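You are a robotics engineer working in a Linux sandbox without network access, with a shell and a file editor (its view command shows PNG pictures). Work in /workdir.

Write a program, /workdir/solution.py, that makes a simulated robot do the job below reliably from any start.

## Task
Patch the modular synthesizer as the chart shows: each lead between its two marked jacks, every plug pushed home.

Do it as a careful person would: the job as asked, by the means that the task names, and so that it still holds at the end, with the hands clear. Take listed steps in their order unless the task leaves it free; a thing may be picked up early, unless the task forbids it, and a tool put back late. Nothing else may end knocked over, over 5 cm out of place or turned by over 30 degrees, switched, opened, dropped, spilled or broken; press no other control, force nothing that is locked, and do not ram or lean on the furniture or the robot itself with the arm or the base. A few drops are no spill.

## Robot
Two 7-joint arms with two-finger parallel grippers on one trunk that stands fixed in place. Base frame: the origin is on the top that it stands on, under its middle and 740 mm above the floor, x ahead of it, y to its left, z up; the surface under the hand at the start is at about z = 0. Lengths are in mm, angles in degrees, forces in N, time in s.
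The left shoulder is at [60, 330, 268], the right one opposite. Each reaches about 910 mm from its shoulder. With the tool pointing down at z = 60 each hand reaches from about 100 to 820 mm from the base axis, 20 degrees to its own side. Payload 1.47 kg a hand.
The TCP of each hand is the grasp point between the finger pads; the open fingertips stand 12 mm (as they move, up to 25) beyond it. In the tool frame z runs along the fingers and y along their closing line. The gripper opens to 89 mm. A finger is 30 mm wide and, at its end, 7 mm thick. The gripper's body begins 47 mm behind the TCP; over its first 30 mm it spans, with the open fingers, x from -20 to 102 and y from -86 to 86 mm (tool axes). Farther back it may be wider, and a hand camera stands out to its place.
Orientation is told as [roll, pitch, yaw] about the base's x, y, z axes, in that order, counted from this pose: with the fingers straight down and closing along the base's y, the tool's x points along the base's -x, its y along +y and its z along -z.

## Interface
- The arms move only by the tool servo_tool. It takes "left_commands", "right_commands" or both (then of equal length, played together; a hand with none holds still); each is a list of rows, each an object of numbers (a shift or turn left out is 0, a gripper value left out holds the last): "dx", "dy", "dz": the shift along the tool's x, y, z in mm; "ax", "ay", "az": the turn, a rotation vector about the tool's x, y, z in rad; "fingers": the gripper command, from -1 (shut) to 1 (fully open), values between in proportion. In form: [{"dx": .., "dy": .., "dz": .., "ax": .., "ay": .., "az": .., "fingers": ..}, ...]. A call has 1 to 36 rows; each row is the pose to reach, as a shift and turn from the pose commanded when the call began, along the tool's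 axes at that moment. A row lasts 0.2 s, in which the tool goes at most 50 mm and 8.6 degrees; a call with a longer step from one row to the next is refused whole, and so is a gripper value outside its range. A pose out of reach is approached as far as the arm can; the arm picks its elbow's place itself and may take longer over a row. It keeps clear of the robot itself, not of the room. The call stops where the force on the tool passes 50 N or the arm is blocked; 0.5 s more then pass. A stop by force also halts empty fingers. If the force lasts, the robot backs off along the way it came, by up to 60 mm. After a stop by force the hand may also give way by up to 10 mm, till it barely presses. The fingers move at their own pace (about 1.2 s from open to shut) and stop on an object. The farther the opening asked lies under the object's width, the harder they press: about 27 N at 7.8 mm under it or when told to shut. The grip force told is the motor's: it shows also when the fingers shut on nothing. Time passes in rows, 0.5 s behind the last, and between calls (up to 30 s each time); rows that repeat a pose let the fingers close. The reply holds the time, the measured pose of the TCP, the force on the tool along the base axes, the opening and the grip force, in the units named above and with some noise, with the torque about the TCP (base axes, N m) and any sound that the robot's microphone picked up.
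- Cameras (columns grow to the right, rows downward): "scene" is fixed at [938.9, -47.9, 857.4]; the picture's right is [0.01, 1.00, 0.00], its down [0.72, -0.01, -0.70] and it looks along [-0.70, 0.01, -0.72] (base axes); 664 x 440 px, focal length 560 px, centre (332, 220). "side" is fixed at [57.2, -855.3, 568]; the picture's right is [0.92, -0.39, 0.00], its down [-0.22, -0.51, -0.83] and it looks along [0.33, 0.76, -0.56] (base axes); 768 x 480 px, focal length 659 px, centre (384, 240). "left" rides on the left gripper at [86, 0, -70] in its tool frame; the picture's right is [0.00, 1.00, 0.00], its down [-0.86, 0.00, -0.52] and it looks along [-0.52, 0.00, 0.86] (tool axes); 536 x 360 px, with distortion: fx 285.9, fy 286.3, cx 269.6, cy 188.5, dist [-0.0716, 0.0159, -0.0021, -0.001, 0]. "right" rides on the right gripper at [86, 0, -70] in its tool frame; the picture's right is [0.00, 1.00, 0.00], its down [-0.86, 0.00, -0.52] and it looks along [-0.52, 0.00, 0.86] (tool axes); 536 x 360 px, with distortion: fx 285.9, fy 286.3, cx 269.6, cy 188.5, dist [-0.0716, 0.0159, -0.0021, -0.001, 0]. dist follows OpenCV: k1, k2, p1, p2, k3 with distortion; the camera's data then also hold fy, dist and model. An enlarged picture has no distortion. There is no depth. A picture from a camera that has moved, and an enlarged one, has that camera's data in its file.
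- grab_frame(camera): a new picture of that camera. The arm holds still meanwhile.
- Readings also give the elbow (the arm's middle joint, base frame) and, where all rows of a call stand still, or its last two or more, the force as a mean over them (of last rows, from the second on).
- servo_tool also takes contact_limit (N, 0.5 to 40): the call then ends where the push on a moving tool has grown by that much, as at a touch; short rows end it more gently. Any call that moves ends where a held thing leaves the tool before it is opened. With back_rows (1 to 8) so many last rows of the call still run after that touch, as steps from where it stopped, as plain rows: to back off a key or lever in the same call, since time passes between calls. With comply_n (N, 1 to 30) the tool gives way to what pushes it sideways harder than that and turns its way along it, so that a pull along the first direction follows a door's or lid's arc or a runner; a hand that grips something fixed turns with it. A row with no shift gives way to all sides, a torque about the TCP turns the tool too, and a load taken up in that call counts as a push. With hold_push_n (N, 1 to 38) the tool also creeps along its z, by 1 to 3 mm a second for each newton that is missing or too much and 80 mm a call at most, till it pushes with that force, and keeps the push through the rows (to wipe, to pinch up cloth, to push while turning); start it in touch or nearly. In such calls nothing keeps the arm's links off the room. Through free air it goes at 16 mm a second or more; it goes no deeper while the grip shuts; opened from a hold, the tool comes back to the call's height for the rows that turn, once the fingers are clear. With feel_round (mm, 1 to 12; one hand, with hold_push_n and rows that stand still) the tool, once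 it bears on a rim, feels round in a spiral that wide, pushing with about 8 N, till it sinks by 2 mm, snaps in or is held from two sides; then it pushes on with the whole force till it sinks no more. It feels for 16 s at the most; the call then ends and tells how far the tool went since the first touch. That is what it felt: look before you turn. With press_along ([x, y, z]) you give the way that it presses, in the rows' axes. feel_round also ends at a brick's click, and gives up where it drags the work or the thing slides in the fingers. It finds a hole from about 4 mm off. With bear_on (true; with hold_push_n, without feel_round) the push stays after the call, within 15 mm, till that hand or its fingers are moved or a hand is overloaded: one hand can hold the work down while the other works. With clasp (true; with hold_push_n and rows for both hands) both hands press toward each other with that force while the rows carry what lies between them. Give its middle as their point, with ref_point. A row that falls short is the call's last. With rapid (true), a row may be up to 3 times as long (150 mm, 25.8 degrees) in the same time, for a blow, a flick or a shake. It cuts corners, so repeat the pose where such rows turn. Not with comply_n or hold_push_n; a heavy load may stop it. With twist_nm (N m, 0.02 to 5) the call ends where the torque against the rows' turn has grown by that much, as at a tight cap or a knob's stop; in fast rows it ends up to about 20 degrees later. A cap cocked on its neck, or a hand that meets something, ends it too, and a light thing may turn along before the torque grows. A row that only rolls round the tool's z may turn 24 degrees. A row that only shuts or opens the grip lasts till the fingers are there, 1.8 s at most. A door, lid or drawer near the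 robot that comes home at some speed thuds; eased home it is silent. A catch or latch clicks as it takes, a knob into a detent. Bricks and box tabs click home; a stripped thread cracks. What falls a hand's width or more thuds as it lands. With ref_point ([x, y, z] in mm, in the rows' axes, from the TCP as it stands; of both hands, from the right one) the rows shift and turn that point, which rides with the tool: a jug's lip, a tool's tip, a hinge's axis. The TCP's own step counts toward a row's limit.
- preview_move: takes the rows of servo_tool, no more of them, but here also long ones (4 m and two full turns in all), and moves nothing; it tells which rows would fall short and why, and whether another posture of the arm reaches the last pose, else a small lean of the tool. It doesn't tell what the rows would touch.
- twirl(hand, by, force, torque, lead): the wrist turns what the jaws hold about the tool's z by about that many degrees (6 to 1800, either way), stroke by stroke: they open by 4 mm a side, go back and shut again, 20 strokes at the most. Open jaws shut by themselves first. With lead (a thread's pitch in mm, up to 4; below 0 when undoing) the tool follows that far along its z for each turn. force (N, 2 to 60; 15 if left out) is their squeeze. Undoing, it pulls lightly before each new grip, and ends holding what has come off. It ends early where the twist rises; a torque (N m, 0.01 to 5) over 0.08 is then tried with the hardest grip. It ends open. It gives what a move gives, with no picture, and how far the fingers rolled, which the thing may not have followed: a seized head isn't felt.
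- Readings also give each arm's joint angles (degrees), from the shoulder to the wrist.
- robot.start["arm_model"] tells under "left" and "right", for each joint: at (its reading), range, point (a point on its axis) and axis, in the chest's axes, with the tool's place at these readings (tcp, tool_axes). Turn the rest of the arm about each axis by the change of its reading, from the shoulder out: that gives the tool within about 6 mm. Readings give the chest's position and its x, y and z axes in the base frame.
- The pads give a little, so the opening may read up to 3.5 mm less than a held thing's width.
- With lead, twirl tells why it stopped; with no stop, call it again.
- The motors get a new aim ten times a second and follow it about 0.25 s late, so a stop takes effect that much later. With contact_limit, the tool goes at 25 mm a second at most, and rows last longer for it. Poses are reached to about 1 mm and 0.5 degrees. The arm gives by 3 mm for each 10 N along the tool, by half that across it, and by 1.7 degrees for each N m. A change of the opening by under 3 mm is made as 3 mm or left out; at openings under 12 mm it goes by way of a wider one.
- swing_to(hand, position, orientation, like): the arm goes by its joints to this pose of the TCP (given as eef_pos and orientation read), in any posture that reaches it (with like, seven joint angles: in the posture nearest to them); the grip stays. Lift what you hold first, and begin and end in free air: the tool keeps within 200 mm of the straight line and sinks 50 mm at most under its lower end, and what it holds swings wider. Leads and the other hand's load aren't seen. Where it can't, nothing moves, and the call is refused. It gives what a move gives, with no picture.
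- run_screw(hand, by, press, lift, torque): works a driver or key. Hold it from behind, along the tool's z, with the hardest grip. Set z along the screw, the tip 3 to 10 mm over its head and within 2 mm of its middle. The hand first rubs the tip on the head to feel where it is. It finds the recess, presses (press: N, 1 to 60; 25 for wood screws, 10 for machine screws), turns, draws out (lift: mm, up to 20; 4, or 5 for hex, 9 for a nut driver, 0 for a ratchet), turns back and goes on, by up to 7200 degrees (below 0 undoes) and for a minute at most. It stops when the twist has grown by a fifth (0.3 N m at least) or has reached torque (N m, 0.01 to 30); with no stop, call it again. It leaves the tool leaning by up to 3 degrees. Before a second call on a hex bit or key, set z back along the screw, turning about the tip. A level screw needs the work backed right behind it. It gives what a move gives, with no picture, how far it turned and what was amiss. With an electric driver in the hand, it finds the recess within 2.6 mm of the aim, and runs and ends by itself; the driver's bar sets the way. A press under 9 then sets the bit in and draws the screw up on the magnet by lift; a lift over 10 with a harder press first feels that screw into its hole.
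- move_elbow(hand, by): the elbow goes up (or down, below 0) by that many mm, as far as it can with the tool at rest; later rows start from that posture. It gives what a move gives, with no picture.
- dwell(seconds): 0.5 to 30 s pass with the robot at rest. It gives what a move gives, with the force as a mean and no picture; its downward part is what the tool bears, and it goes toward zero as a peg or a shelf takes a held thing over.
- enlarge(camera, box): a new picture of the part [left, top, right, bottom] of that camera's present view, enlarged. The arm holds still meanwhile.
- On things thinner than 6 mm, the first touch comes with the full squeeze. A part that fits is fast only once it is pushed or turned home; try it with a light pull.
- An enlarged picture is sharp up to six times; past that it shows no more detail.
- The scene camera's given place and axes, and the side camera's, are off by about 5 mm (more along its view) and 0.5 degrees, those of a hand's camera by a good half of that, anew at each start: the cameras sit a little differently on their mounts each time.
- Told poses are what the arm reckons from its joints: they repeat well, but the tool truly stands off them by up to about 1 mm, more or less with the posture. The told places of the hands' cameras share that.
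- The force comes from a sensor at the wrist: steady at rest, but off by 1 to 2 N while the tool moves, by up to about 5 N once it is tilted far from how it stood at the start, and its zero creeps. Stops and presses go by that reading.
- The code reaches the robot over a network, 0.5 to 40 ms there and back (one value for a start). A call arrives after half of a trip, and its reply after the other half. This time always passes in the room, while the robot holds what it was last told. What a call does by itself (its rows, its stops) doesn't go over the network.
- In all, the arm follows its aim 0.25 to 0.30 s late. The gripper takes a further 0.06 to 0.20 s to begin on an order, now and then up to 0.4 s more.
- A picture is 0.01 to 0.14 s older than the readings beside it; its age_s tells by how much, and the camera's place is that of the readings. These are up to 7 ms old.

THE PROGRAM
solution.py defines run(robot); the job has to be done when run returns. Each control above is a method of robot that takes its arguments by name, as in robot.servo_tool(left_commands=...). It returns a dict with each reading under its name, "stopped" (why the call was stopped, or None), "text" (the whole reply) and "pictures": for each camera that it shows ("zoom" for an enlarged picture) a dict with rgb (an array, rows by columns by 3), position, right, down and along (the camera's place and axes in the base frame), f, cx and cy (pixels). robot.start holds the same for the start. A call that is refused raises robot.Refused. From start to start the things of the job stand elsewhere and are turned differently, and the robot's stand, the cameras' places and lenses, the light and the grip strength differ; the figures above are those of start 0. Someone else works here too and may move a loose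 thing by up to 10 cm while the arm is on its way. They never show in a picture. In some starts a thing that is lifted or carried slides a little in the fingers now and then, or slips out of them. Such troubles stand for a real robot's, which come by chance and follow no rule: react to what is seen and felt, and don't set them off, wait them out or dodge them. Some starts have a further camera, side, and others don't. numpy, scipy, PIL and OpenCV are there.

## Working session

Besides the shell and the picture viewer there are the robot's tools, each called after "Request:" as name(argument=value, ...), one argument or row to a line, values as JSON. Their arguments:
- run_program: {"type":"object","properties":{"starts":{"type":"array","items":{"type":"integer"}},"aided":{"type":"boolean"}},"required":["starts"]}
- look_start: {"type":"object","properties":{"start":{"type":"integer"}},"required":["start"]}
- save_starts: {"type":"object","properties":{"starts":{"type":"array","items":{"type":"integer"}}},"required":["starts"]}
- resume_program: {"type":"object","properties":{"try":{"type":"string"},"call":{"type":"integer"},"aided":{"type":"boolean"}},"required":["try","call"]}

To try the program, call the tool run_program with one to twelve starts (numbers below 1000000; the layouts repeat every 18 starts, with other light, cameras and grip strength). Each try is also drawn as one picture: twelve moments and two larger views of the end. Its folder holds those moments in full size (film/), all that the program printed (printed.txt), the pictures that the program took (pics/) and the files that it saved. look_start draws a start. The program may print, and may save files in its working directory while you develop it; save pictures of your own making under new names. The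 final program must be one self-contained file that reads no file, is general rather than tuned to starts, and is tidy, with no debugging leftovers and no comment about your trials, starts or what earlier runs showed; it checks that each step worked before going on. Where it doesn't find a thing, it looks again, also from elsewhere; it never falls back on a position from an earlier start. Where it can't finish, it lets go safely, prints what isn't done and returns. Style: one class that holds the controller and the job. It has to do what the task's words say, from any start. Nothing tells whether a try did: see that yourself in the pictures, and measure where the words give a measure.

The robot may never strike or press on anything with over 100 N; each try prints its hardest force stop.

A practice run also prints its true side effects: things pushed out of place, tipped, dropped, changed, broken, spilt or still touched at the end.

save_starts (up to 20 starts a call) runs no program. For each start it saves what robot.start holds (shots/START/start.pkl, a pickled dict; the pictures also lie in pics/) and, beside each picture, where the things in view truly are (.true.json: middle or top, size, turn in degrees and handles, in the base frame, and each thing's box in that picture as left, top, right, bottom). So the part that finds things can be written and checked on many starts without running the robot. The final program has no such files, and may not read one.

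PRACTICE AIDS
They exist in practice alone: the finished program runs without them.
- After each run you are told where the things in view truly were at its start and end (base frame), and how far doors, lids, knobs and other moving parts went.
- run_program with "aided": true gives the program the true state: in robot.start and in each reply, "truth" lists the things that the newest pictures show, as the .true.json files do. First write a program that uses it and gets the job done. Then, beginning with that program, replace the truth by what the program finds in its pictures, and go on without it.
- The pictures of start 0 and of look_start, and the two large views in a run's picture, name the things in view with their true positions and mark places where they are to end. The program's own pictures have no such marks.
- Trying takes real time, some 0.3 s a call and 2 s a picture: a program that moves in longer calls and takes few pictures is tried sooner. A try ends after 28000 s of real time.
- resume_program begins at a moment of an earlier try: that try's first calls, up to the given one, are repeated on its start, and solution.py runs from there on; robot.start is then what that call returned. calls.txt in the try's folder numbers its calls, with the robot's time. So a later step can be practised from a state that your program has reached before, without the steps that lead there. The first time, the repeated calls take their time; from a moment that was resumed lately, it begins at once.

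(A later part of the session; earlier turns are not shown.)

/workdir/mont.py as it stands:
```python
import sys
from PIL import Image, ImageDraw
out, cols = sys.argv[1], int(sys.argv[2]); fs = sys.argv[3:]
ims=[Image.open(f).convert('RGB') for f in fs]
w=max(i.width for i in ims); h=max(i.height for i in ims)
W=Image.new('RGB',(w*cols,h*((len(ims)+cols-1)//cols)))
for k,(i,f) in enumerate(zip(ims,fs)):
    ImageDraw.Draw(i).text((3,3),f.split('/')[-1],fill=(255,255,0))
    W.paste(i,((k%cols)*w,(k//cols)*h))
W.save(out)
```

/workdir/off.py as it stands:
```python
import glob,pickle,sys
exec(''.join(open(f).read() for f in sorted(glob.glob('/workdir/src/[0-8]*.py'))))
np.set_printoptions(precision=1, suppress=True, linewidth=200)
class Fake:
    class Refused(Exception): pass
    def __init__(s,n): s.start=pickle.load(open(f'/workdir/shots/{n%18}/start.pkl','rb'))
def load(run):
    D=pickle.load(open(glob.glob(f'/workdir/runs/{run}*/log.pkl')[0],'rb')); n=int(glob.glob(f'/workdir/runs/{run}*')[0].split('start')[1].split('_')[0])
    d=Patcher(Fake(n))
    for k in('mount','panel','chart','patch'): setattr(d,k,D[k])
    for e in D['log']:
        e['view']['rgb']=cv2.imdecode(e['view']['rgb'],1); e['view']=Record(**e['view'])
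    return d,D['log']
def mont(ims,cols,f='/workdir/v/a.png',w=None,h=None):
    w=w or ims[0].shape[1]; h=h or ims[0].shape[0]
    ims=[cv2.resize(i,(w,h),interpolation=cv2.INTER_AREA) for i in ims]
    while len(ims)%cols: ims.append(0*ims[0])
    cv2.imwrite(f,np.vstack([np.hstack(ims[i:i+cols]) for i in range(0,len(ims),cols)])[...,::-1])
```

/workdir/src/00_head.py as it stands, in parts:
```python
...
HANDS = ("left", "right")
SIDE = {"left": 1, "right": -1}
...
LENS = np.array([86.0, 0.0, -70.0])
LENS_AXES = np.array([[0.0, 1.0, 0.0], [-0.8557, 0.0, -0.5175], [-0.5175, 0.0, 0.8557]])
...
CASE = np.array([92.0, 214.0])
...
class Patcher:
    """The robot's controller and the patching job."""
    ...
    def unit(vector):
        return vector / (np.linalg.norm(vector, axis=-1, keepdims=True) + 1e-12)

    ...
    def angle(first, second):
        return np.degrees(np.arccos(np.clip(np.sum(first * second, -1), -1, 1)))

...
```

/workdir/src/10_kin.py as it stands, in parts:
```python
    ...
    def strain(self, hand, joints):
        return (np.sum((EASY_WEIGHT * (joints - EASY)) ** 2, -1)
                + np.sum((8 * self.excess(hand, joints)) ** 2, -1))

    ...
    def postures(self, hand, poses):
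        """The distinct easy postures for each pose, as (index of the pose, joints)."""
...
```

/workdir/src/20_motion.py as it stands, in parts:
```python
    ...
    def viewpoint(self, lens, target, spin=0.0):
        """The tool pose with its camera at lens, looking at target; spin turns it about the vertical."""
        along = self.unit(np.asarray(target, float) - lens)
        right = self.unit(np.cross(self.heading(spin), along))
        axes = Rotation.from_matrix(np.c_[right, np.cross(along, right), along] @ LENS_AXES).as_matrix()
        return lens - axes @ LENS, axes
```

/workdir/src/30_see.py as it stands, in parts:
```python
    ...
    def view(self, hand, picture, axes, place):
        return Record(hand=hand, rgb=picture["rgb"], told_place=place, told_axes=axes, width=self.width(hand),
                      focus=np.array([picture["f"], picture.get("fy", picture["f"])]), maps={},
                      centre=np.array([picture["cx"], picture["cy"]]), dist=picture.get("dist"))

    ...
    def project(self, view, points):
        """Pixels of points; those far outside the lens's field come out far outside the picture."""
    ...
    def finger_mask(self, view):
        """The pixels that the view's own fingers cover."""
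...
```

Request:
run_program(
  starts=[0,3,10],
  aided=true,
)

```text
start 0: the program ran to its end; ended at 65 s after 57 calls; force stops 0; side effects: none; picture: runs/006_start0/film.png
truly, at the start (base frame, mm): red patch lead middle [240.0, 235.0, 4.0]; red patch plug middle [104.0, 198.0, 8.0], turned -65.0 degrees; red patch plug middle [124.0, 154.0, 8.0], turned -65.0 degrees; blue patch lead middle [389.0, 327.0, 4.0]; blue patch plug middle [266.0, 396.0, 8.0], turned -110.0 degrees; blue patch plug middle [250.0, 351.0, 8.0], turned -110.0 degrees; yellow patch lead middle [447.0, -439.0, 4.0]; yellow patch plug middle [320.0, -377.0, 8.0], turned -106.0 degrees; yellow patch plug middle [307.0, -423.0, 8.0], turned -106.0 degrees; green patch lead middle [305.0, -319.0, 4.0]; green patch plug middle [170.0, -276.0, 8.0], turned -98.0 degrees; green patch plug middle [163.0, -324.0, 8.0], turned -98.0 degrees; modular rate knob middle [362.0, 128.0, 62.0], turned to 135.0 degrees (shut 0.0, open 270.0); modular pitch knob middle [362.0, 64.0, 62.0], turned to 135.0 degrees (shut 0.0, open 270.0); modular volume knob middle [362.0, -188.0, 62.0], turned to 135.0 degrees (shut 0.0, open 270.0); modular tone knob middle [362.0, -20.0, 62.0], turned to 135.0 degrees (shut 0.0, open 270.0)
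truly, at the end (base frame, mm): red patch lead middle [240.0, 235.0, 4.0]; red patch plug middle [104.0, 198.0, 8.0], turned -65.0 degrees; red patch plug middle [124.0, 154.0, 8.0], turned -65.0 degrees; blue patch lead middle [389.0, 327.0, 4.0]; blue patch plug middle [266.0, 396.0, 8.0], turned -110.0 degrees; blue patch plug middle [250.0, 351.0, 8.0], turned -110.0 degrees; yellow patch lead middle [447.0, -439.0, 4.0]; yellow patch plug middle [320.0, -377.0, 8.0], turned -106.0 degrees; yellow patch plug middle [307.0, -423.0, 8.0], turned -106.0 degrees; green patch lead middle [305.0, -319.0, 4.0]; green patch plug middle [170.0, -276.0, 8.0], turned -98.0 degrees; green patch plug middle [163.0, -324.0, 8.0], turned -98.0 degrees; modular volume knob middle [362.0, -188.0, 62.0], turned to 135.0 degrees (shut 0.0, open 270.0); modular rate knob middle [362.0, 128.0, 62.0], turned to 135.0 degrees (shut 0.0, open 270.0); modular decay knob middle [362.0, -104.0, 62.0], turned to 135.0 degrees (shut 0.0, open 270.0); modular pitch knob middle [362.0, 64.0, 62.0], turned to 135.0 degrees (shut 0.0, open 270.0)
truly, parts that move: modular rate knob turns from 0 (shut) to 270 (open) degrees: 135 at the start, 135 to 135 on the way, 135 at the end; modular pitch knob turns from 0 (shut) to 270 (open) degrees: 135 at the start, 135 to 135 on the way, 135 at the end; modular volume knob turns from 0 (shut) to 270 (open) degrees: 135 at the start, 135 to 135 on the way, 135 at the end; modular tone knob turns from 0 (shut) to 270 (open) degrees: 135 at the start, 135 to 135 on the way, 135 at the end; modular decay knob turns from 0 (shut) to 270 (open) degrees: 135 at the start, 135 to 135 on the way, 135 at the end
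[    5     4] park True
[   22    21] cal left False [-2.2  3.  -3.6  0.3 -0.4 -0.2] [300.4 -40.3  52.1   0.1] None
[   35    32] park True
[   52    50] cal right False [-0.5 -0.2 -3.8  0.  -0.3  0.2] [300.7 -41.3  53.3   0.2] None
[   64    62] park True
[   64    62] {}

start 3: the program ran to its end; ended at 66 s after 57 calls; force stops 0; side effects: none; picture: runs/006_start3/film.png
truly, at the start (base frame, mm): red patch lead middle [468.0, 237.0, 4.0]; red patch plug middle [327.0, 218.0, 8.0], turned -73.0 degrees; red patch plug middle [342.0, 172.0, 8.0], turned -73.0 degrees; blue patch lead middle [382.0, 246.0, 10.0]; blue patch plug middle [264.0, 321.0, 8.0], turned -113.0 degrees; blue patch plug middle [245.0, 277.0, 8.0], turned -113.0 degrees; yellow patch lead middle [410.0, -491.0, 4.0]; yellow patch plug middle [278.0, -439.0, 8.0], turned -101.0 degrees; yellow patch plug middle [268.0, -486.0, 8.0], turned -101.0 degrees; green patch lead middle [335.0, -380.0, 4.0]; green patch plug middle [198.0, -347.0, 8.0], turned -93.0 degrees; green patch plug middle [195.0, -395.0, 8.0], turned -93.0 degrees; modular rate knob middle [412.0, 78.0, 62.0], turned to 135.0 degrees (shut 0.0, open 270.0); modular pitch knob middle [412.0, 14.0, 62.0], turned to 135.0 degrees (shut 0.0, open 270.0); modular volume knob middle [412.0, -238.0, 62.0], turned to 135.0 degrees (shut 0.0, open 270.0); modular decay knob middle [412.0, -154.0, 62.0], turned to 135.0 degrees (shut 0.0, open 270.0)
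truly, at the end (base frame, mm): red patch lead middle [468.0, 237.0, 4.0]; red patch plug middle [327.0, 218.0, 8.0], turned -73.0 degrees; red patch plug middle [342.0, 172.0, 8.0], turned -73.0 degrees; blue patch lead middle [382.0, 246.0, 10.0]; blue patch plug middle [264.0, 321.0, 8.0], turned -113.0 degrees; blue patch plug middle [245.0, 277.0, 8.0], turned -113.0 degrees; yellow patch lead middle [410.0, -491.0, 4.0]; yellow patch plug middle [278.0, -439.0, 8.0], turned -101.0 degrees; yellow patch plug middle [268.0, -486.0, 8.0], turned -101.0 degrees; green patch lead middle [335.0, -380.0, 4.0]; green patch plug middle [198.0, -347.0, 8.0], turned -93.0 degrees; green patch plug middle [195.0, -395.0, 8.0], turned -93.0 degrees; modular volume knob middle [412.0, -238.0, 62.0], turned to 135.0 degrees (shut 0.0, open 270.0); modular decay knob middle [412.0, -154.0, 62.0], turned to 135.0 degrees (shut 0.0, open 270.0); modular rate knob middle [412.0, 78.0, 62.0], turned to 135.0 degrees (shut 0.0, open 270.0); modular tone knob middle [412.0, -70.0, 62.0], turned to 135.0 degrees (shut 0.0, open 270.0)
truly, parts that move: modular rate knob turns from 0 (shut) to 270 (open) degrees: 135 at the start, 135 to 135 on the way, 135 at the end; modular pitch knob turns from 0 (shut) to 270 (open) degrees: 135 at the start, 135 to 135 on the way, 135 at the end; modular volume knob turns from 0 (shut) to 270 (open) degrees: 135 at the start, 135 to 135 on the way, 135 at the end; modular decay knob turns from 0 (shut) to 270 (open) degrees: 135 at the start, 135 to 135 on the way, 135 at the end; modular tone knob turns from 0 (shut) to 270 (open) degrees: 135 at the start, 135 to 135 on the way, 135 at the end
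[    5     4] park True
[   22    21] cal left False [ 1.5 -1.5 -0.6  0.   0.  -0.1] [350.6 -89.4  51.6   0. ] None
[   36    33] park True
[   53    50] cal right False [-0.5  3.1 -6.3  0.2 -0.4  0.3] [350.5 -90.3  53.1   0.2] None
[   66    62] park True
[   66    62] {}

start 10: the program ran to its end; ended at 68 s after 58 calls; force stops 0; side effects: none; picture: runs/006_start10/film.png
truly, at the start (base frame, mm): red patch lead middle [324.0, 302.0, 4.0]; red patch plug middle [208.0, 349.0, 8.0], turned -124.0 degrees; red patch plug middle [182.0, 309.0, 8.0], turned -124.0 degrees; blue patch lead middle [389.0, 541.0, 4.0]; blue patch plug middle [259.0, 486.0, 8.0], turned -57.0 degrees; blue patch plug middle [285.0, 446.0, 8.0], turned -57.0 degrees; yellow patch lead middle [331.0, -288.0, 6.0]; yellow patch plug middle [185.0, -309.0, 8.0], turned -71.0 degrees; yellow patch plug middle [221.0, -376.0, 8.0], turned -64.0 degrees; green patch lead middle [356.0, -233.0, 5.0]; green patch plug middle [231.0, -178.0, 9.0], turned 62.0 degrees; green patch plug middle [221.0, -248.0, 8.0], turned 101.0 degrees; modular rate knob middle [412.0, 228.0, 62.0], turned to 135.0 degrees (shut 0.0, open 270.0); modular pitch knob middle [412.0, 164.0, 62.0], turned to 135.0 degrees (shut 0.0, open 270.0); modular tone knob middle [412.0, 80.0, 62.0], turned to 135.0 degrees (shut 0.0, open 270.0); modular volume knob middle [412.0, -88.0, 62.0], turned to 135.0 degrees (shut 0.0, open 270.0)
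truly, at the end (base frame, mm): red patch lead middle [324.0, 302.0, 4.0]; red patch plug middle [208.0, 349.0, 8.0], turned -124.0 degrees; red patch plug middle [182.0, 309.0, 8.0], turned -124.0 degrees; blue patch lead middle [389.0, 541.0, 4.0]; blue patch plug middle [259.0, 486.0, 8.0], turned -57.0 degrees; blue patch plug middle [285.0, 446.0, 8.0], turned -57.0 degrees; yellow patch lead middle [331.0, -288.0, 6.0]; yellow patch plug middle [185.0, -309.0, 8.0], turned -71.0 degrees; yellow patch plug middle [221.0, -376.0, 8.0], turned -64.0 degrees; green patch lead middle [356.0, -233.0, 5.0]; green patch plug middle [231.0, -178.0, 9.0], turned 62.0 degrees; green patch plug middle [221.0, -248.0, 8.0], turned 101.0 degrees; modular rate knob middle [412.0, 228.0, 62.0], turned to 135.0 degrees (shut 0.0, open 270.0); modular pitch knob middle [412.0, 164.0, 62.0], turned to 135.0 degrees (shut 0.0, open 270.0); modular volume knob middle [412.0, -88.0, 62.0], turned to 135.0 degrees (shut 0.0, open 270.0); modular tone knob middle [412.0, 80.0, 62.0], turned to 135.0 degrees (shut 0.0, open 270.0)
truly, parts that move: modular rate knob turns from 0 (shut) to 270 (open) degrees: 135 at the start, 135 to 135 on the way, 135 at the end; modular pitch knob turns from 0 (shut) to 270 (open) degrees: 135 at the start, 135 to 135 on the way, 135 at the end; modular tone knob turns from 0 (shut) to 270 (open) degrees: 135 at the start, 135 to 135 on the way, 135 at the end; modular volume knob turns from 0 (shut) to 270 (open) degrees: 135 at the start, 135 to 135 on the way, 135 at the end; modular decay knob turns from 0 (shut) to 270 (open) degrees: 135 at the start, 135 to 135 on the way, 135 at the end
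[    6     4] park True
[   24    23] cal left False [ 2.3  1.2  0.9  0.1 -0.1 -0.1] [351.2  59.5  52.6  -0.1] None
[   37    34] park True
[   54    52] cal right False [-2.3 -1.1  1.1 -0.2 -0.  -0.2] [351.1  60.1  53.7   0.1] None
[   68    64] park True
[   68    64] {}
```

```bash
cd /workdir && cat > a1.py <<'E'
exec(open('off.py').read())
d,log=load(sys.argv[1])
print([(e['tag'],e['view'].hand) for e in log])
mont([e['view'].rgb for e in log if e['view'].hand=='left'][:12],3)
E
python a1.py 006_start0
```

```text
[('cal', 'left'), ('cal', 'left'), ('cal', 'left'), ('cal', 'left'), ('cal', 'left'), ('cal', 'left'), ('cal', 'left'), ('cal', 'left'), ('cal', 'left'), ('survey', 'left'), ('survey', 'left'), ('survey', 'left'), ('cal', 'right'), ('cal', 'right'), ('cal', 'right'), ('cal', 'right'), ('cal', 'right'), ('cal', 'right'), ('cal', 'right'), ('cal', 'right'), ('survey', 'right'), ('survey', 'right'), ('survey', 'right')]
```

View /workdir/v/a.png

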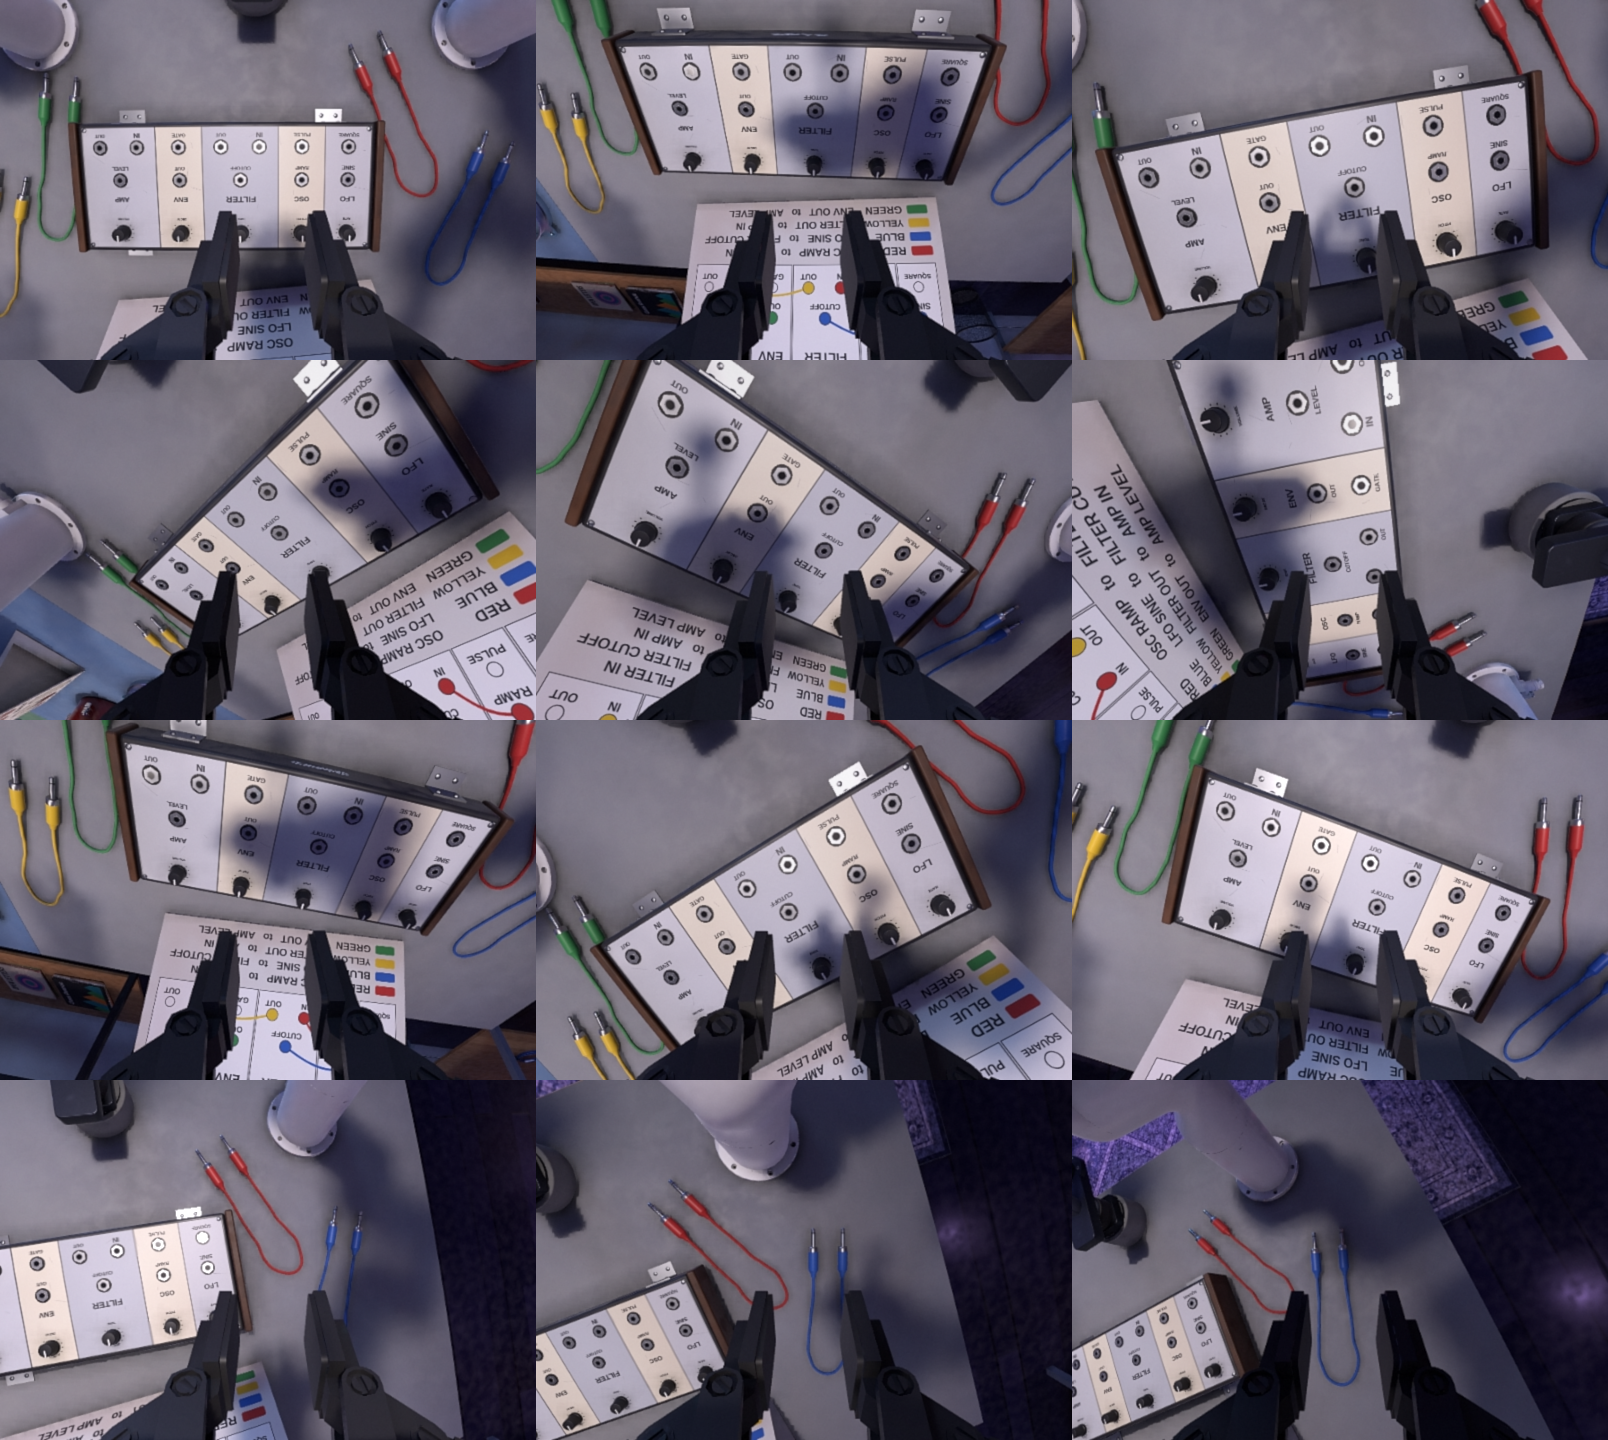

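```bash
cd /workdir && ls runs/005_start0/pics | head -60 && python - <<'E'
import pickle
D=pickle.load(open('/workdir/runs/006_start0/log.pkl','rb'))
print(D['log'][9]['truth'])
E
```

```text
000_left.json
000_left.png
000_right.json
000_right.png
000_scene.json
000_scene.png
000_side.json
000_side.png
008_zoom.json
008_zoom.png
010_zoom.json
010_zoom.png
013_zoom.json
013_zoom.png
014_side.json
014_side.png
016_side.json
016_side.png
018_side.json
018_side.png
021_side.json
021_side.png
023_side.json
023_side.png
026_zoom.json
026_zoom.png
027_left.json
027_left.png
028_zoom.json
028_zoom.png
044_zoom.json
044_zoom.png
045_zoom.json
045_zoom.png
048_zoom.json
048_zoom.png
050_side.json
050_side.png
051_scene.json
051_scene.png
058_zoom.json
058_zoom.png
060_zoom.json
060_zoom.png
062_zoom.json
062_zoom.png
063_side.json
063_side.png
066_side.json
066_side.png
068_side.json
068_side.png
070_side.json
070_side.png
072_side.json
072_side.png
076_zoom.json
076_zoom.png
077_left.json
077_left.png
[{'name': 'red patch lead', 'centre': [240.0, 235.0, 4.0], 'corners': [[142.0, 216.0, 8.0], [162.0, 172.0, 8.0], [317.0, 253.0, 2.0], [305.0, 285.0, 2.0]], 'top_z': 8.0}, {'name': 'red patch plug', 'centre': [104.0, 198.0, 8.0], 'size': [15.0, 15.0, 72.0], 'yaw': -65.0, 'tilt': 90, 'foot_top_z': [0.0, 15.0]}, {'name': 'red patch plug', 'centre': [124.0, 154.0, 8.0], 'size': [15.0, 15.0, 72.0], 'yaw': -65.0, 'tilt': 90, 'foot_top_z': [0.0, 15.0]}, {'name': 'blue patch lead', 'centre': [389.0, 327.0, 4.0], 'corners': [[289.0, 337.0, 8.0], [452.0, 284.0, 2.0], [466.0, 321.0, 2.0], [305.0, 382.0, 8.0]], 'top_z': 8.0}, {'name': 'blue patch plug', 'centre': [266.0, 396.0, 8.0], 'size': [15.0, 15.0, 72.0], 'yaw': -110.0, 'tilt': 90, 'foot_top_z': [0.0, 15.0]}, {'name': 'blue patch plug',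 'centre': [250.0, 351.0, 8.0], 'size': [15.0, 15.0, 72.0], 'yaw': -110.0, 'tilt': 90, 'foot_top_z': [0.0, 15.0]}, {'name': 'yellow patch lead', 'centre': [447.0, -439.0, 4.0], 'corners': [[347.0, -435.0, 8.0], [518.0, -478.0, 2.0], [530.0, -450.0, 2.0], [360.0, -389.0, 8.0]], 'top_z': 8.0}, {'name': 'yellow patch plug', 'centre': [320.0, -377.0, 8.0], 'size': [15.0, 15.0, 72.0], 'yaw': -106.0, 'tilt': 90, 'foot_top_z': [0.0, 15.0]}, {'name': 'yellow patch plug', 'centre': [307.0, -423.0, 8.0], 'size': [15.0, 15.0, 72.0], 'yaw': -106.0, 'tilt': 90, 'foot_top_z': [0.0, 15.0]}, {'name': 'green patch lead', 'centre': [305.0, -319.0, 4.0], 'corners': [[205.0, -330.0, 8.0], [382.0, -350.0, 2.0], [388.0, -317.0, 2.0], [211.0, -282.0, 8.0]], 'top_z': 8.0}, {'name': 'green patch plug', 'centre': [170.0, -276.0, 8.0], 'size': [15.0, 15.0, 72.0], 'yaw': -98.0, 'tilt': 90, 'foot_top_z': [0.0, 15.0]}, {'name': 'green patch plug', 'centre': [163.0, -324.0, 8.0], 'size': [15.0, 15.0, 72.0], 'yaw': -98.0, 'tilt': 90, 'foot_top_z': [0.0, 15.0]}, {'name': 'modular rate knob', 'centre': [362.0, 128.0, 62.0], 'handles': [[362.0, 128.0, 64.0]], 'moves': 'turns', 'axis': [0.0, 0.0, -1.0], 'pivot': [362.0, 128.0, 52.0], 'now': 135.0, 'shut_open': [0.0, 270.0]}, {'name': 'modular pitch knob', 'centre': [362.0, 64.0, 62.0], 'handles': [[362.0, 64.0, 64.0]], 'moves': 'turns', 'axis': [0.0, 0.0, -1.0], 'pivot': [362.0, 64.0, 52.0], 'now': 135.0, 'shut_open': [0.0, 270.0]}, {'name': 'modular volume knob', 'centre': [362.0, -188.0, 62.0], 'handles': [[362.0, -188.0, 64.0]], 'moves': 'turns', 'axis': [0.0, 0.0, -1.0], 'pivot': [362.0, -188.0, 52.0], 'now': 135.0, 'shut_open': [0.0, 270.0]}, {'name': 'modular tone knob', 'centre': [362.0, -20.0, 62.0], 'handles': [[362.0, -20.0, 64.0]], 'moves': 'turns',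 'axis': [0.0, 0.0, -1.0], 'pivot': [362.0, -20.0, 52.0], 'now': 135.0, 'shut_open': [0.0, 270.0]}]
```

```bash
cd /workdir && P=runs/005_start0/pics; python mont.py v/a.png 3 $P/008_zoom.png $P/010_zoom.png $P/013_zoom.png $P/026_zoom.png $P/027_left.png $P/028_zoom.png $P/044_zoom.png $P/045_zoom.png $P/048_zoom.png; cat $P/013_zoom.json; python -c "
from PIL import Image; print(Image.open('v/a.png').size)"
```

```text
{"position": [265.5, 345.6, 268.6], "right": [0.3421, 0.9396, -0.0019], "down": [0.9122, -0.3327, -0.239], "along": [-0.2251, 0.0801, -0.9711], "f": 724.2, "cx": 266.8, "cy": 174.3, "age_s": 0.041}(2304, 1440)
```

View /workdir/v/a.png

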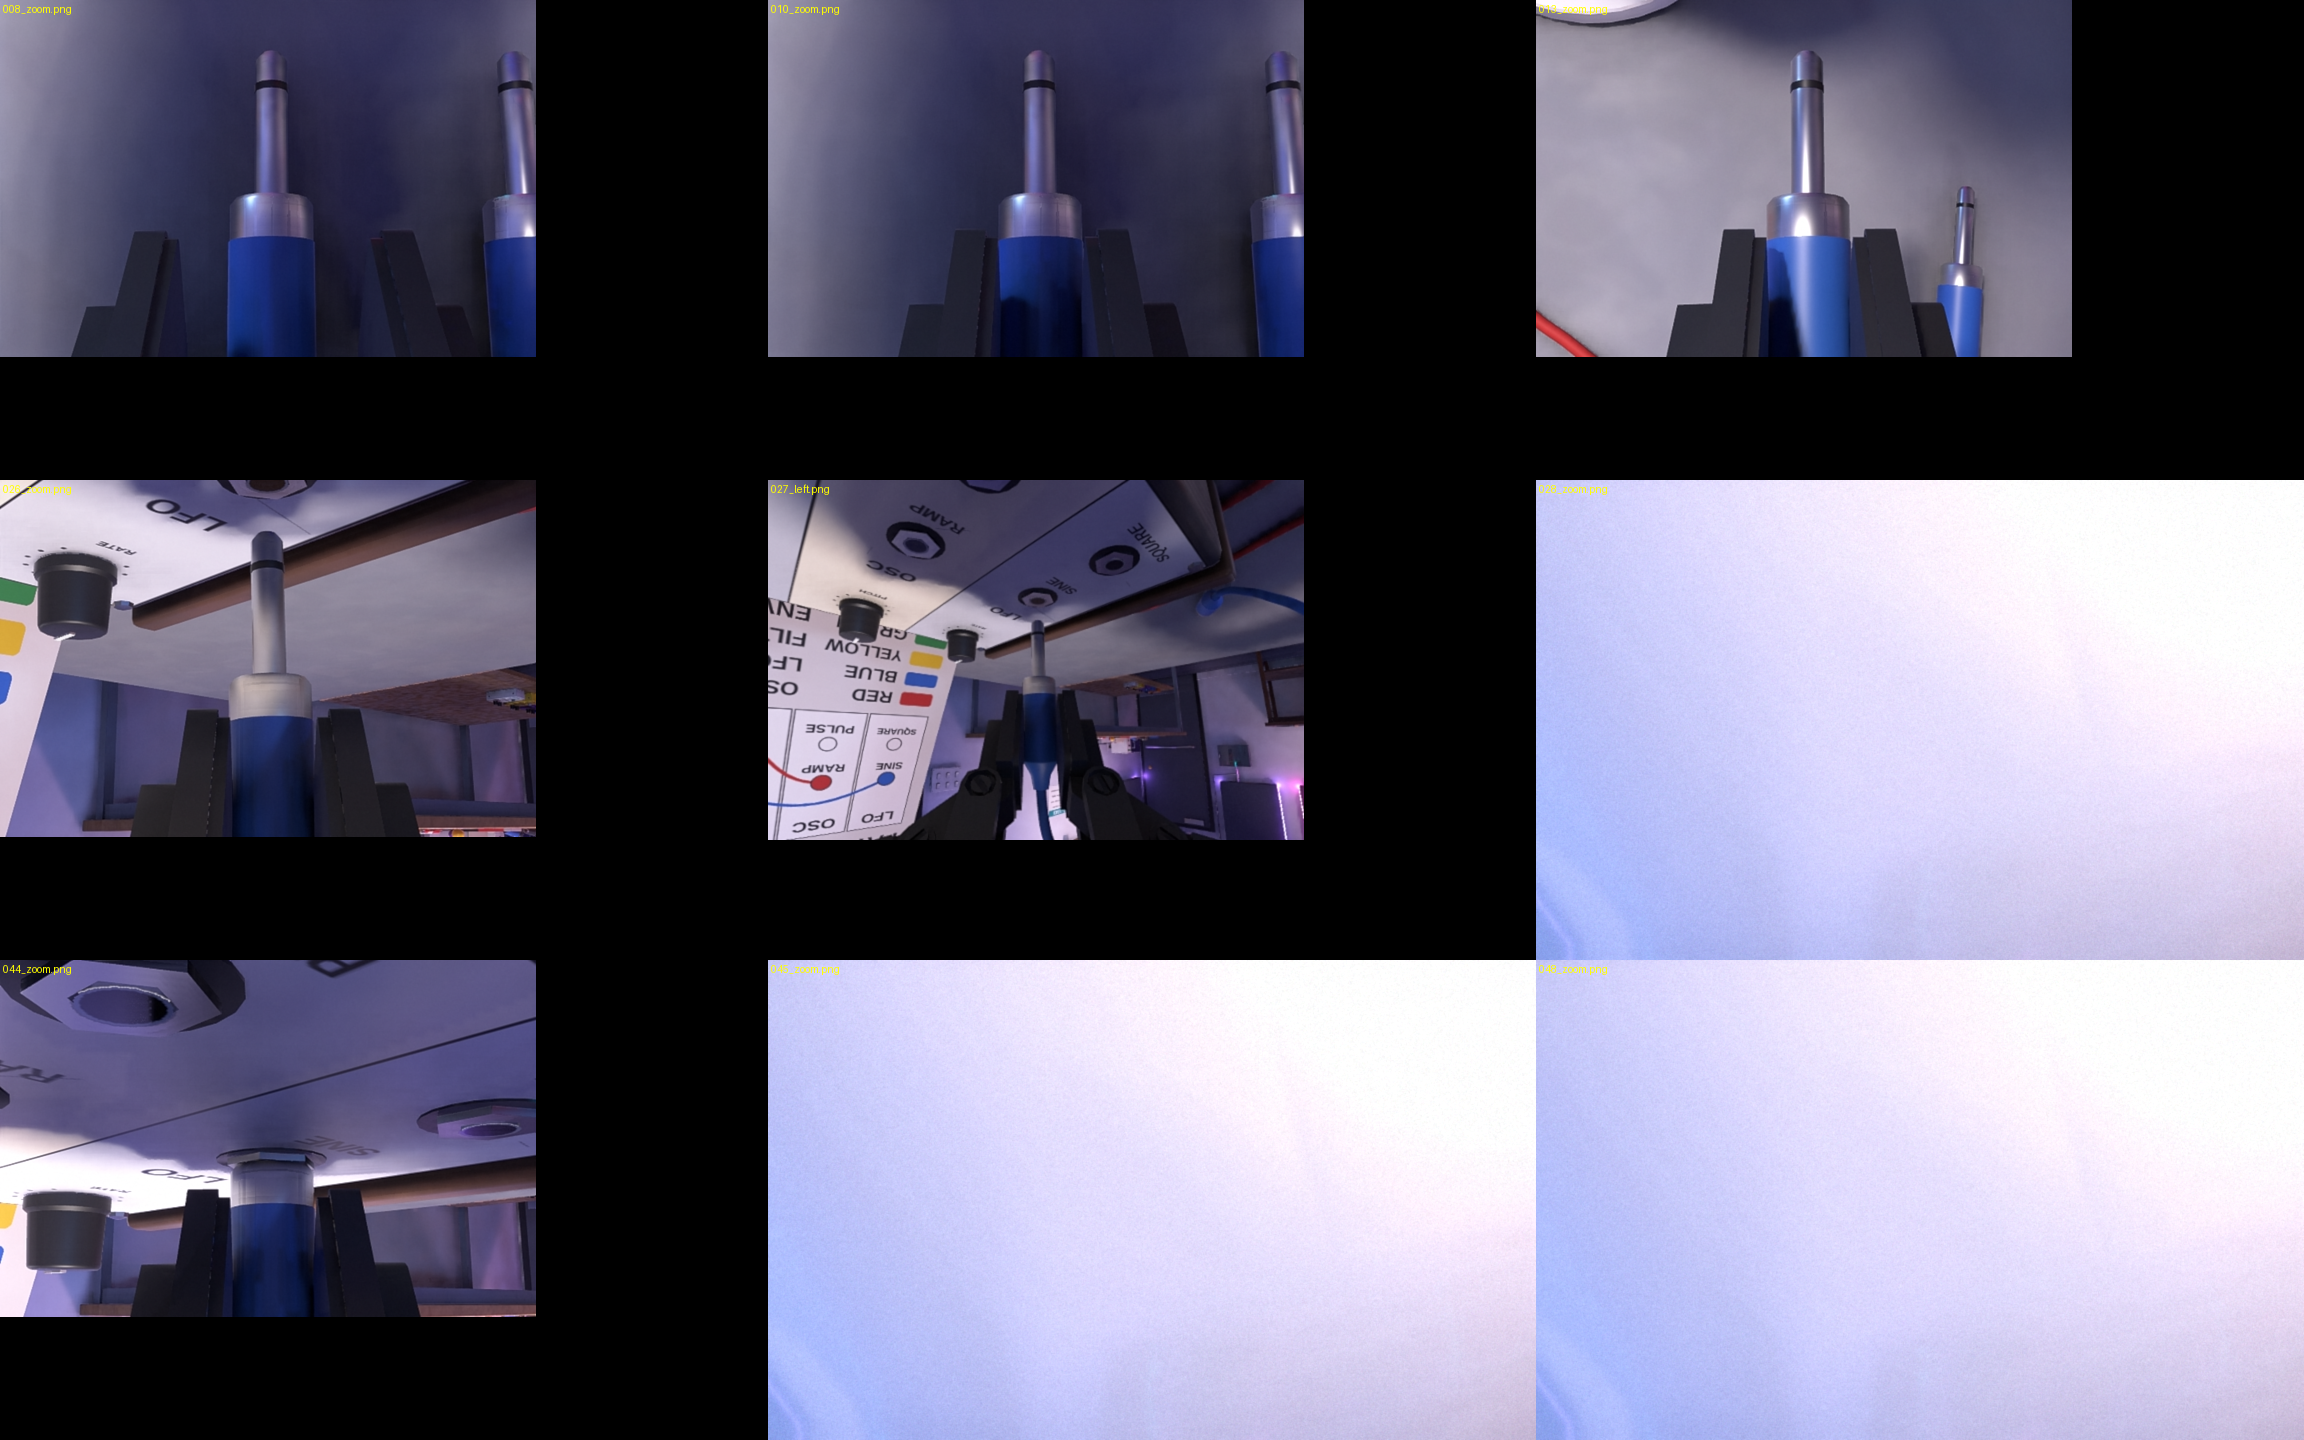

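```bash
cd /workdir && cat > s1.py <<'E'
exec(open('off.py').read())
d=Patcher(Fake(0)); hand='left'
d.state=dict(d.state); d.state['left_grip_width']=30
pic=d.robot.start['pictures'][hand]
def mk(pose):
    place,axes=pose
    return d.view(hand,pic,LENS_AXES@axes.T,place+axes@LENS)
v0=mk(d.pose(hand)); M=d.finger_mask(v0)
print(M.mean())
pts=np.stack(np.meshgrid(np.arange(-240,201,40.),np.arange(150,521,40.),[-45.]),-1).reshape(-1,3)
p2=np.stack(np.meshgrid(np.arange(-200,101,40.),np.arange(-140,260,40.),[0.,130]),-1).reshape(-1,3)
W=np.r_[np.ones(len(pts))/len(pts),0.7*np.ones(len(p2))/len(p2)]; P=np.r_[pts,p2]
def vis(q):
    pose=d.viewpoint(np.array([q[0],q[1],420.]),[q[2],q[3],0],q[4]); v=mk(pose)
    px=d.project(v,P).round().astype(int); ok=(px[:,0]>8)&(px[:,0]<528)&(px[:,1]>8)&(px[:,1]<352)
    ok&=~M[px[:,1].clip(0,359),px[:,0].clip(0,535)]
    # case hides the table
    c=v.told_place; t=(0-P[:,2])/(c[2]-P[:,2]); h=P+(c-P)*t[:,None]
    ok&=~((P[:,2]<0)&(np.abs(h[:,:2])<CASE).all(1))
    return ok&(np.linalg.norm(P-c,axis=1)<680),d.unit(c-P)
def score(Q):
    V=[vis(q) for q in Q]; n=sum(v[0].astype(int) for v in V)
    base=np.max([V[i][0]*V[j][0]*np.minimum(d.angle(V[i][1],V[j][1]),22)/22 for i in range(len(Q)) for j in range(i)],0)
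    L=Q[:,:2]; tri=min(abs(np.cross(np.r_[L[j]-L[i],0],np.r_[L[k]-L[i],0])[2]) for i in range(len(Q)) for j in range(i) for k in range(j))
    return W@(np.array([0,0.1,0.6,1,1.1,1.1])[n]+0.5*base)+0.2*min(tri,15000)/15000,n
rng=np.random.default_rng(int(sys.argv[1]))
lo=np.array([-130,-60,-200,-100,-70]); hi=np.array([60,380,200,500,-5])
Q=np.array([[-100,50,0,50,-10],[30,100,50,150,-20],[-100,300,0,300,-20],[30,350,50,350,-20.]])
s=score(Q)[0]
for it in range(2500):
    R=Q.copy(); i=rng.integers(4); R[i]=np.clip(R[i]+rng.normal(0,1,5)*[30,30,30,30,10],lo,hi)
    t=score(R)[0]
    if t>s-0.003*(1-it/2500): Q,s=R,t
print(Q.round(),s); n=score(Q)[1]; print(n[:len(pts)].reshape(10,-1)); print(np.bincount(n[len(pts):]))
for h in HANDS:
 for c in ([300,-90,52],[350,110,52]):
  for q in Q:
    S=np.array([1,SIDE[h],1]); pose=d.viewpoint(c+S*np.array([q[0],q[1],420.]),c+S*np.array([q[2],q[3],0]),q[4]*SIDE[h]); j=d.postures(h,[pose])[1]
    print(h,c,np.degrees(j[:2]).round().tolist(),d.strain(h,j[:2]))
E
python s1.py 1
```

```text
0.11235489220563848
[[ -31.   70.  -23.   77.   -5.]
 [  60.  119.   30.  145.   -5.]
 [-130.  369.   37.  133.  -17.]
 [  23.  339.   -5.  220.   -5.]] 2.7182664770996094
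[[4 4 4 4 0 0 0 0 0 3 3 2]
 [4 4 4 4 0 0 0 0 0 3 2 2]
 [3 4 4 4 4 4 4 4 4 3 3 2]
 [3 4 4 4 4 4 4 4 3 3 3 2]
 [3 4 4 4 4 4 4 4 4 3 3 3]
 [3 3 4 4 4 4 4 4 4 4 4 3]
 [3 3 4 4 4 4 4 4 4 4 4 4]
 [3 3 4 4 4 4 4 4 4 4 4 4]
 [3 3 3 4 4 4 4 4 4 4 4 4]
 [3 3 3 4 4 4 4 4 4 4 4 3]]
[  0   0   3  37 120]
left [300, -90, 52] [[42.0, 11.0, 1.0, 81.0, 19.0, 112.0, -138.0]] [0.2]
left [300, -90, 52] [[32.0, 24.0, 2.0, 64.0, 16.0, 124.0, -145.0]] [0.5]
left [300, -90, 52] [[-18.0, -47.0, 10.0, 126.0, 27.0, 114.0, 158.0], [55.0, -56.0, -25.0, 129.0, 2.0, 100.0, -158.0]] [0.6 0.7]
left [300, -90, 52] [[94.0, -25.0, -70.0, 102.0, 4.0, 113.0, -158.0], [-82.0, -27.0, 71.0, 98.0, 29.0, 128.0, 158.0]] [1.8 2.4]
left [350, 110, 52] [[28.0, -2.0, -7.0, 96.0, 8.0, 116.0, -162.0], [-86.0, -47.0, 69.0, 92.0, 32.0, 132.0, 157.0]] [0.6 2.6]
left [350, 110, 52] [[-15.0, 19.0, 37.0, 75.0, -4.0, 125.0, -162.0], [64.0, 37.0, -80.0, 73.0, 23.0, 132.0, 162.0]] [1.4 3.1]
left [350, 110, 52] [[-23.0, -26.0, -8.0, 112.0, 9.0, 113.0, 134.0], [75.0, -75.0, -42.0, 109.0, -25.0, 125.0, -158.0]] [0.3 1.6]
left [350, 110, 52] [[-12.0, 8.0, -4.0, 84.0, 2.0, 124.0, 155.0], [-76.0, 50.0, 102.0, 81.0, -24.0, 134.0, -161.0]] [0.3 4.6]
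right [300, -90, 52] [[28.0, -10.0, -2.0, 104.0, 10.0, 114.0, -157.0], [-75.0, -51.0, 61.0, 99.0, 33.0, 134.0, 158.0]] [0.1 2.2]
right [300, -90, 52] [[-2.0, 7.0, 19.0, 87.0, 4.0, 122.0, -165.0], [82.0, 38.0, -96.0, 85.0, 24.0, 131.0, 161.0]] [1.5 3.6]
right [300, -90, 52] [[-23.0, -36.0, -9.0, 119.0, 8.0, 116.0, 135.0], [66.0, -76.0, -37.0, 117.0, -18.0, 124.0, -158.0]] [0.4 1.5]
right [300, -90, 52] [[-10.0, -3.0, -5.0, 97.0, 2.0, 122.0, 156.0]] [0.3]
right [350, 110, 52] [[40.0, 23.0, 2.0, 64.0, 18.0, 117.0, -138.0]] [0.5]
right [350, 110, 52] [] []
right [350, 110, 52] [[-23.0, -39.0, 17.0, 121.0, 30.0, 110.0, 159.0], [63.0, -49.0, -31.0, 124.0, -0.0, 96.0, -158.0]] [0.6 0.7]
right [350, 110, 52] [[-59.0, 20.0, 82.0, 90.0, 6.0, 115.0, -161.0], [76.0, 28.0, -89.0, 86.0, 34.0, 130.0, 161.0]] [2.9 3.3]
```

```bash
cd /workdir && sed -i 's/lo=np.array(\[-130,-60,-200,-100,-70\]); hi=np.array(\[60,380,200,500,-5\])/lo=np.array([-120,-60,-200,-100,55]); hi=np.array([40,360,200,500,110])/; s/Q=np.array(\[\[-100,50.*/Q=np.array([[-100,50,0,150,80],[30,100,50,200,80],[-100,300,0,300,80],[30,350,50,350,80.]])/' s1.py && (python s1.py 1 > v/o1.txt & python s1.py 2 > v/o2.txt; wait; cat v/o1.txt; head -18 v/o2.txt)
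```

```text
0.11235489220563848
[[-120.  144.    1.  300.   55.]
 [ -37.   20.   58.   87.   55.]
 [ -99.  360.    9.  213.   55.]
 [  40.  358.  -82.  271.  108.]] 2.377095938119214
[[3 4 4 4 0 0 0 0 0 4 4 3]
 [4 4 4 4 0 0 0 0 0 3 4 4]
 [4 4 4 4 3 3 3 3 3 4 3 3]
 [4 4 4 4 4 4 4 3 3 4 3 3]
 [4 3 4 4 4 4 3 3 3 3 4 3]
 [3 3 4 4 4 3 3 3 3 3 3 3]
 [3 4 4 4 4 3 3 2 3 3 2 3]
 [3 4 4 4 3 3 2 2 2 3 3 1]
 [3 4 4 4 3 3 2 2 2 2 2 2]
 [2 3 3 3 3 3 0 1 2 2 2 2]]
[17  8 33 42 60]
left [300, -90, 52] [[47.0, -41.0, -0.0, 125.0, 6.0, 93.0, -78.0], [-108.0, -94.0, 10.0, 106.0, 35.0, 170.0, 161.0]] [0.3 5.9]
left [300, -90, 52] [[48.0, -17.0, -0.0, 112.0, 16.0, 76.0, -81.0]] [0.1]
left [300, -90, 52] [[-13.0, -47.0, -10.0, 139.0, 32.0, 108.0, -147.0], [-100.0, -63.0, 33.0, 130.0, 39.0, 150.0, 158.0]] [0.6 2. ]
left [300, -90, 52] [[-12.0, -39.0, -10.0, 134.0, 31.0, 102.0, -82.0]] [0.5]
left [350, 110, 52] [[5.0, -46.0, -4.0, 127.0, 3.0, 102.0, -123.0], [-109.0, -79.0, 27.0, 119.0, 36.0, 138.0, 158.0]] [0.4 2.1]
left [350, 110, 52] [[20.0, -28.0, -4.0, 120.0, 16.0, 88.0, -110.0]] [0.2]
left [350, 110, 52] [[21.0, -27.0, -57.0, 111.0, 12.0, 112.0, -159.0], [-125.0, -27.0, 58.0, 107.0, 31.0, 131.0, 160.0]] [1.3 2.3]
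left [350, 110, 52] [[-39.0, -6.0, -8.0, 104.0, 25.0, 114.0, -109.0]] [0.4]
right [300, -90, 52] [[11.0, -55.0, -4.0, 130.0, 3.0, 106.0, -115.0], [-101.0, -80.0, 22.0, 123.0, 28.0, 139.0, 158.0]] [0.5 2. ]
right [300, -90, 52] [[26.0, -36.0, -3.0, 126.0, 15.0, 88.0, -102.0]] [0.2]
right [300, -90, 52] [[7.0, -34.0, -46.0, 119.0, 11.0, 114.0, -158.0], [-103.0, -27.0, 37.0, 116.0, 25.0, 129.0, 160.0]] [1.  1.5]
right [300, -90, 52] [[-39.0, -16.0, -10.0, 113.0, 23.0, 115.0, -110.0]] [0.4]
right [350, 110, 52] [[43.0, -31.0, -0.0, 119.0, 6.0, 90.0, -82.0]] [0.2]
right [350, 110, 52] [[44.0, -7.0, -0.0, 103.0, 16.0, 77.0, -84.0]] [0.1]
right [350, 110, 52] [[-6.0, -39.0, -9.0, 135.0, 35.0, 100.0, -144.0], [-110.0, -70.0, 39.0, 124.0, 49.0, 158.0, 158.0]] [0.5 2.5]
right [350, 110, 52] [[-6.0, -32.0, -9.0, 129.0, 34.0, 95.0, -80.0]] [0.3]
0.11235489220563848
[[-120.  101.   71.  371.   55.]
 [ -25.   27.   31.   79.   55.]
 [-107.  360.  -33.  209.   55.]
 [  40.  360. -113.  265.  110.]] 2.3919703304254116
[[3 3 3 3 0 0 0 0 0 4 3 3]
 [3 3 4 4 0 0 0 0 0 4 4 3]
 [3 4 4 4 3 3 3 3 3 3 3 3]
 [3 4 4 4 4 4 3 3 3 3 3 3]
 [3 4 4 4 4 3 4 3 3 4 3 3]
 [3 4 4 4 3 3 3 3 3 3 4 3]
 [4 4 4 4 3 3 2 3 3 3 3 2]
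 [4 4 4 3 3 3 2 2 3 2 2 2]
 [4 4 4 3 3 3 2 2 2 2 2 1]
 [3 3 3 3 3 1 2 2 2 2 2 0]]
[12  5 43 60 40]
left [300, -90, 52] [[56.0, -30.0, 3.0, 114.0, -5.0, 99.0, -68.0]] [0.2]
left [300, -90, 52] [[45.0, -15.0, -1.0, 112.0, 21.0, 78.0, -85.0]] [0.1]
```

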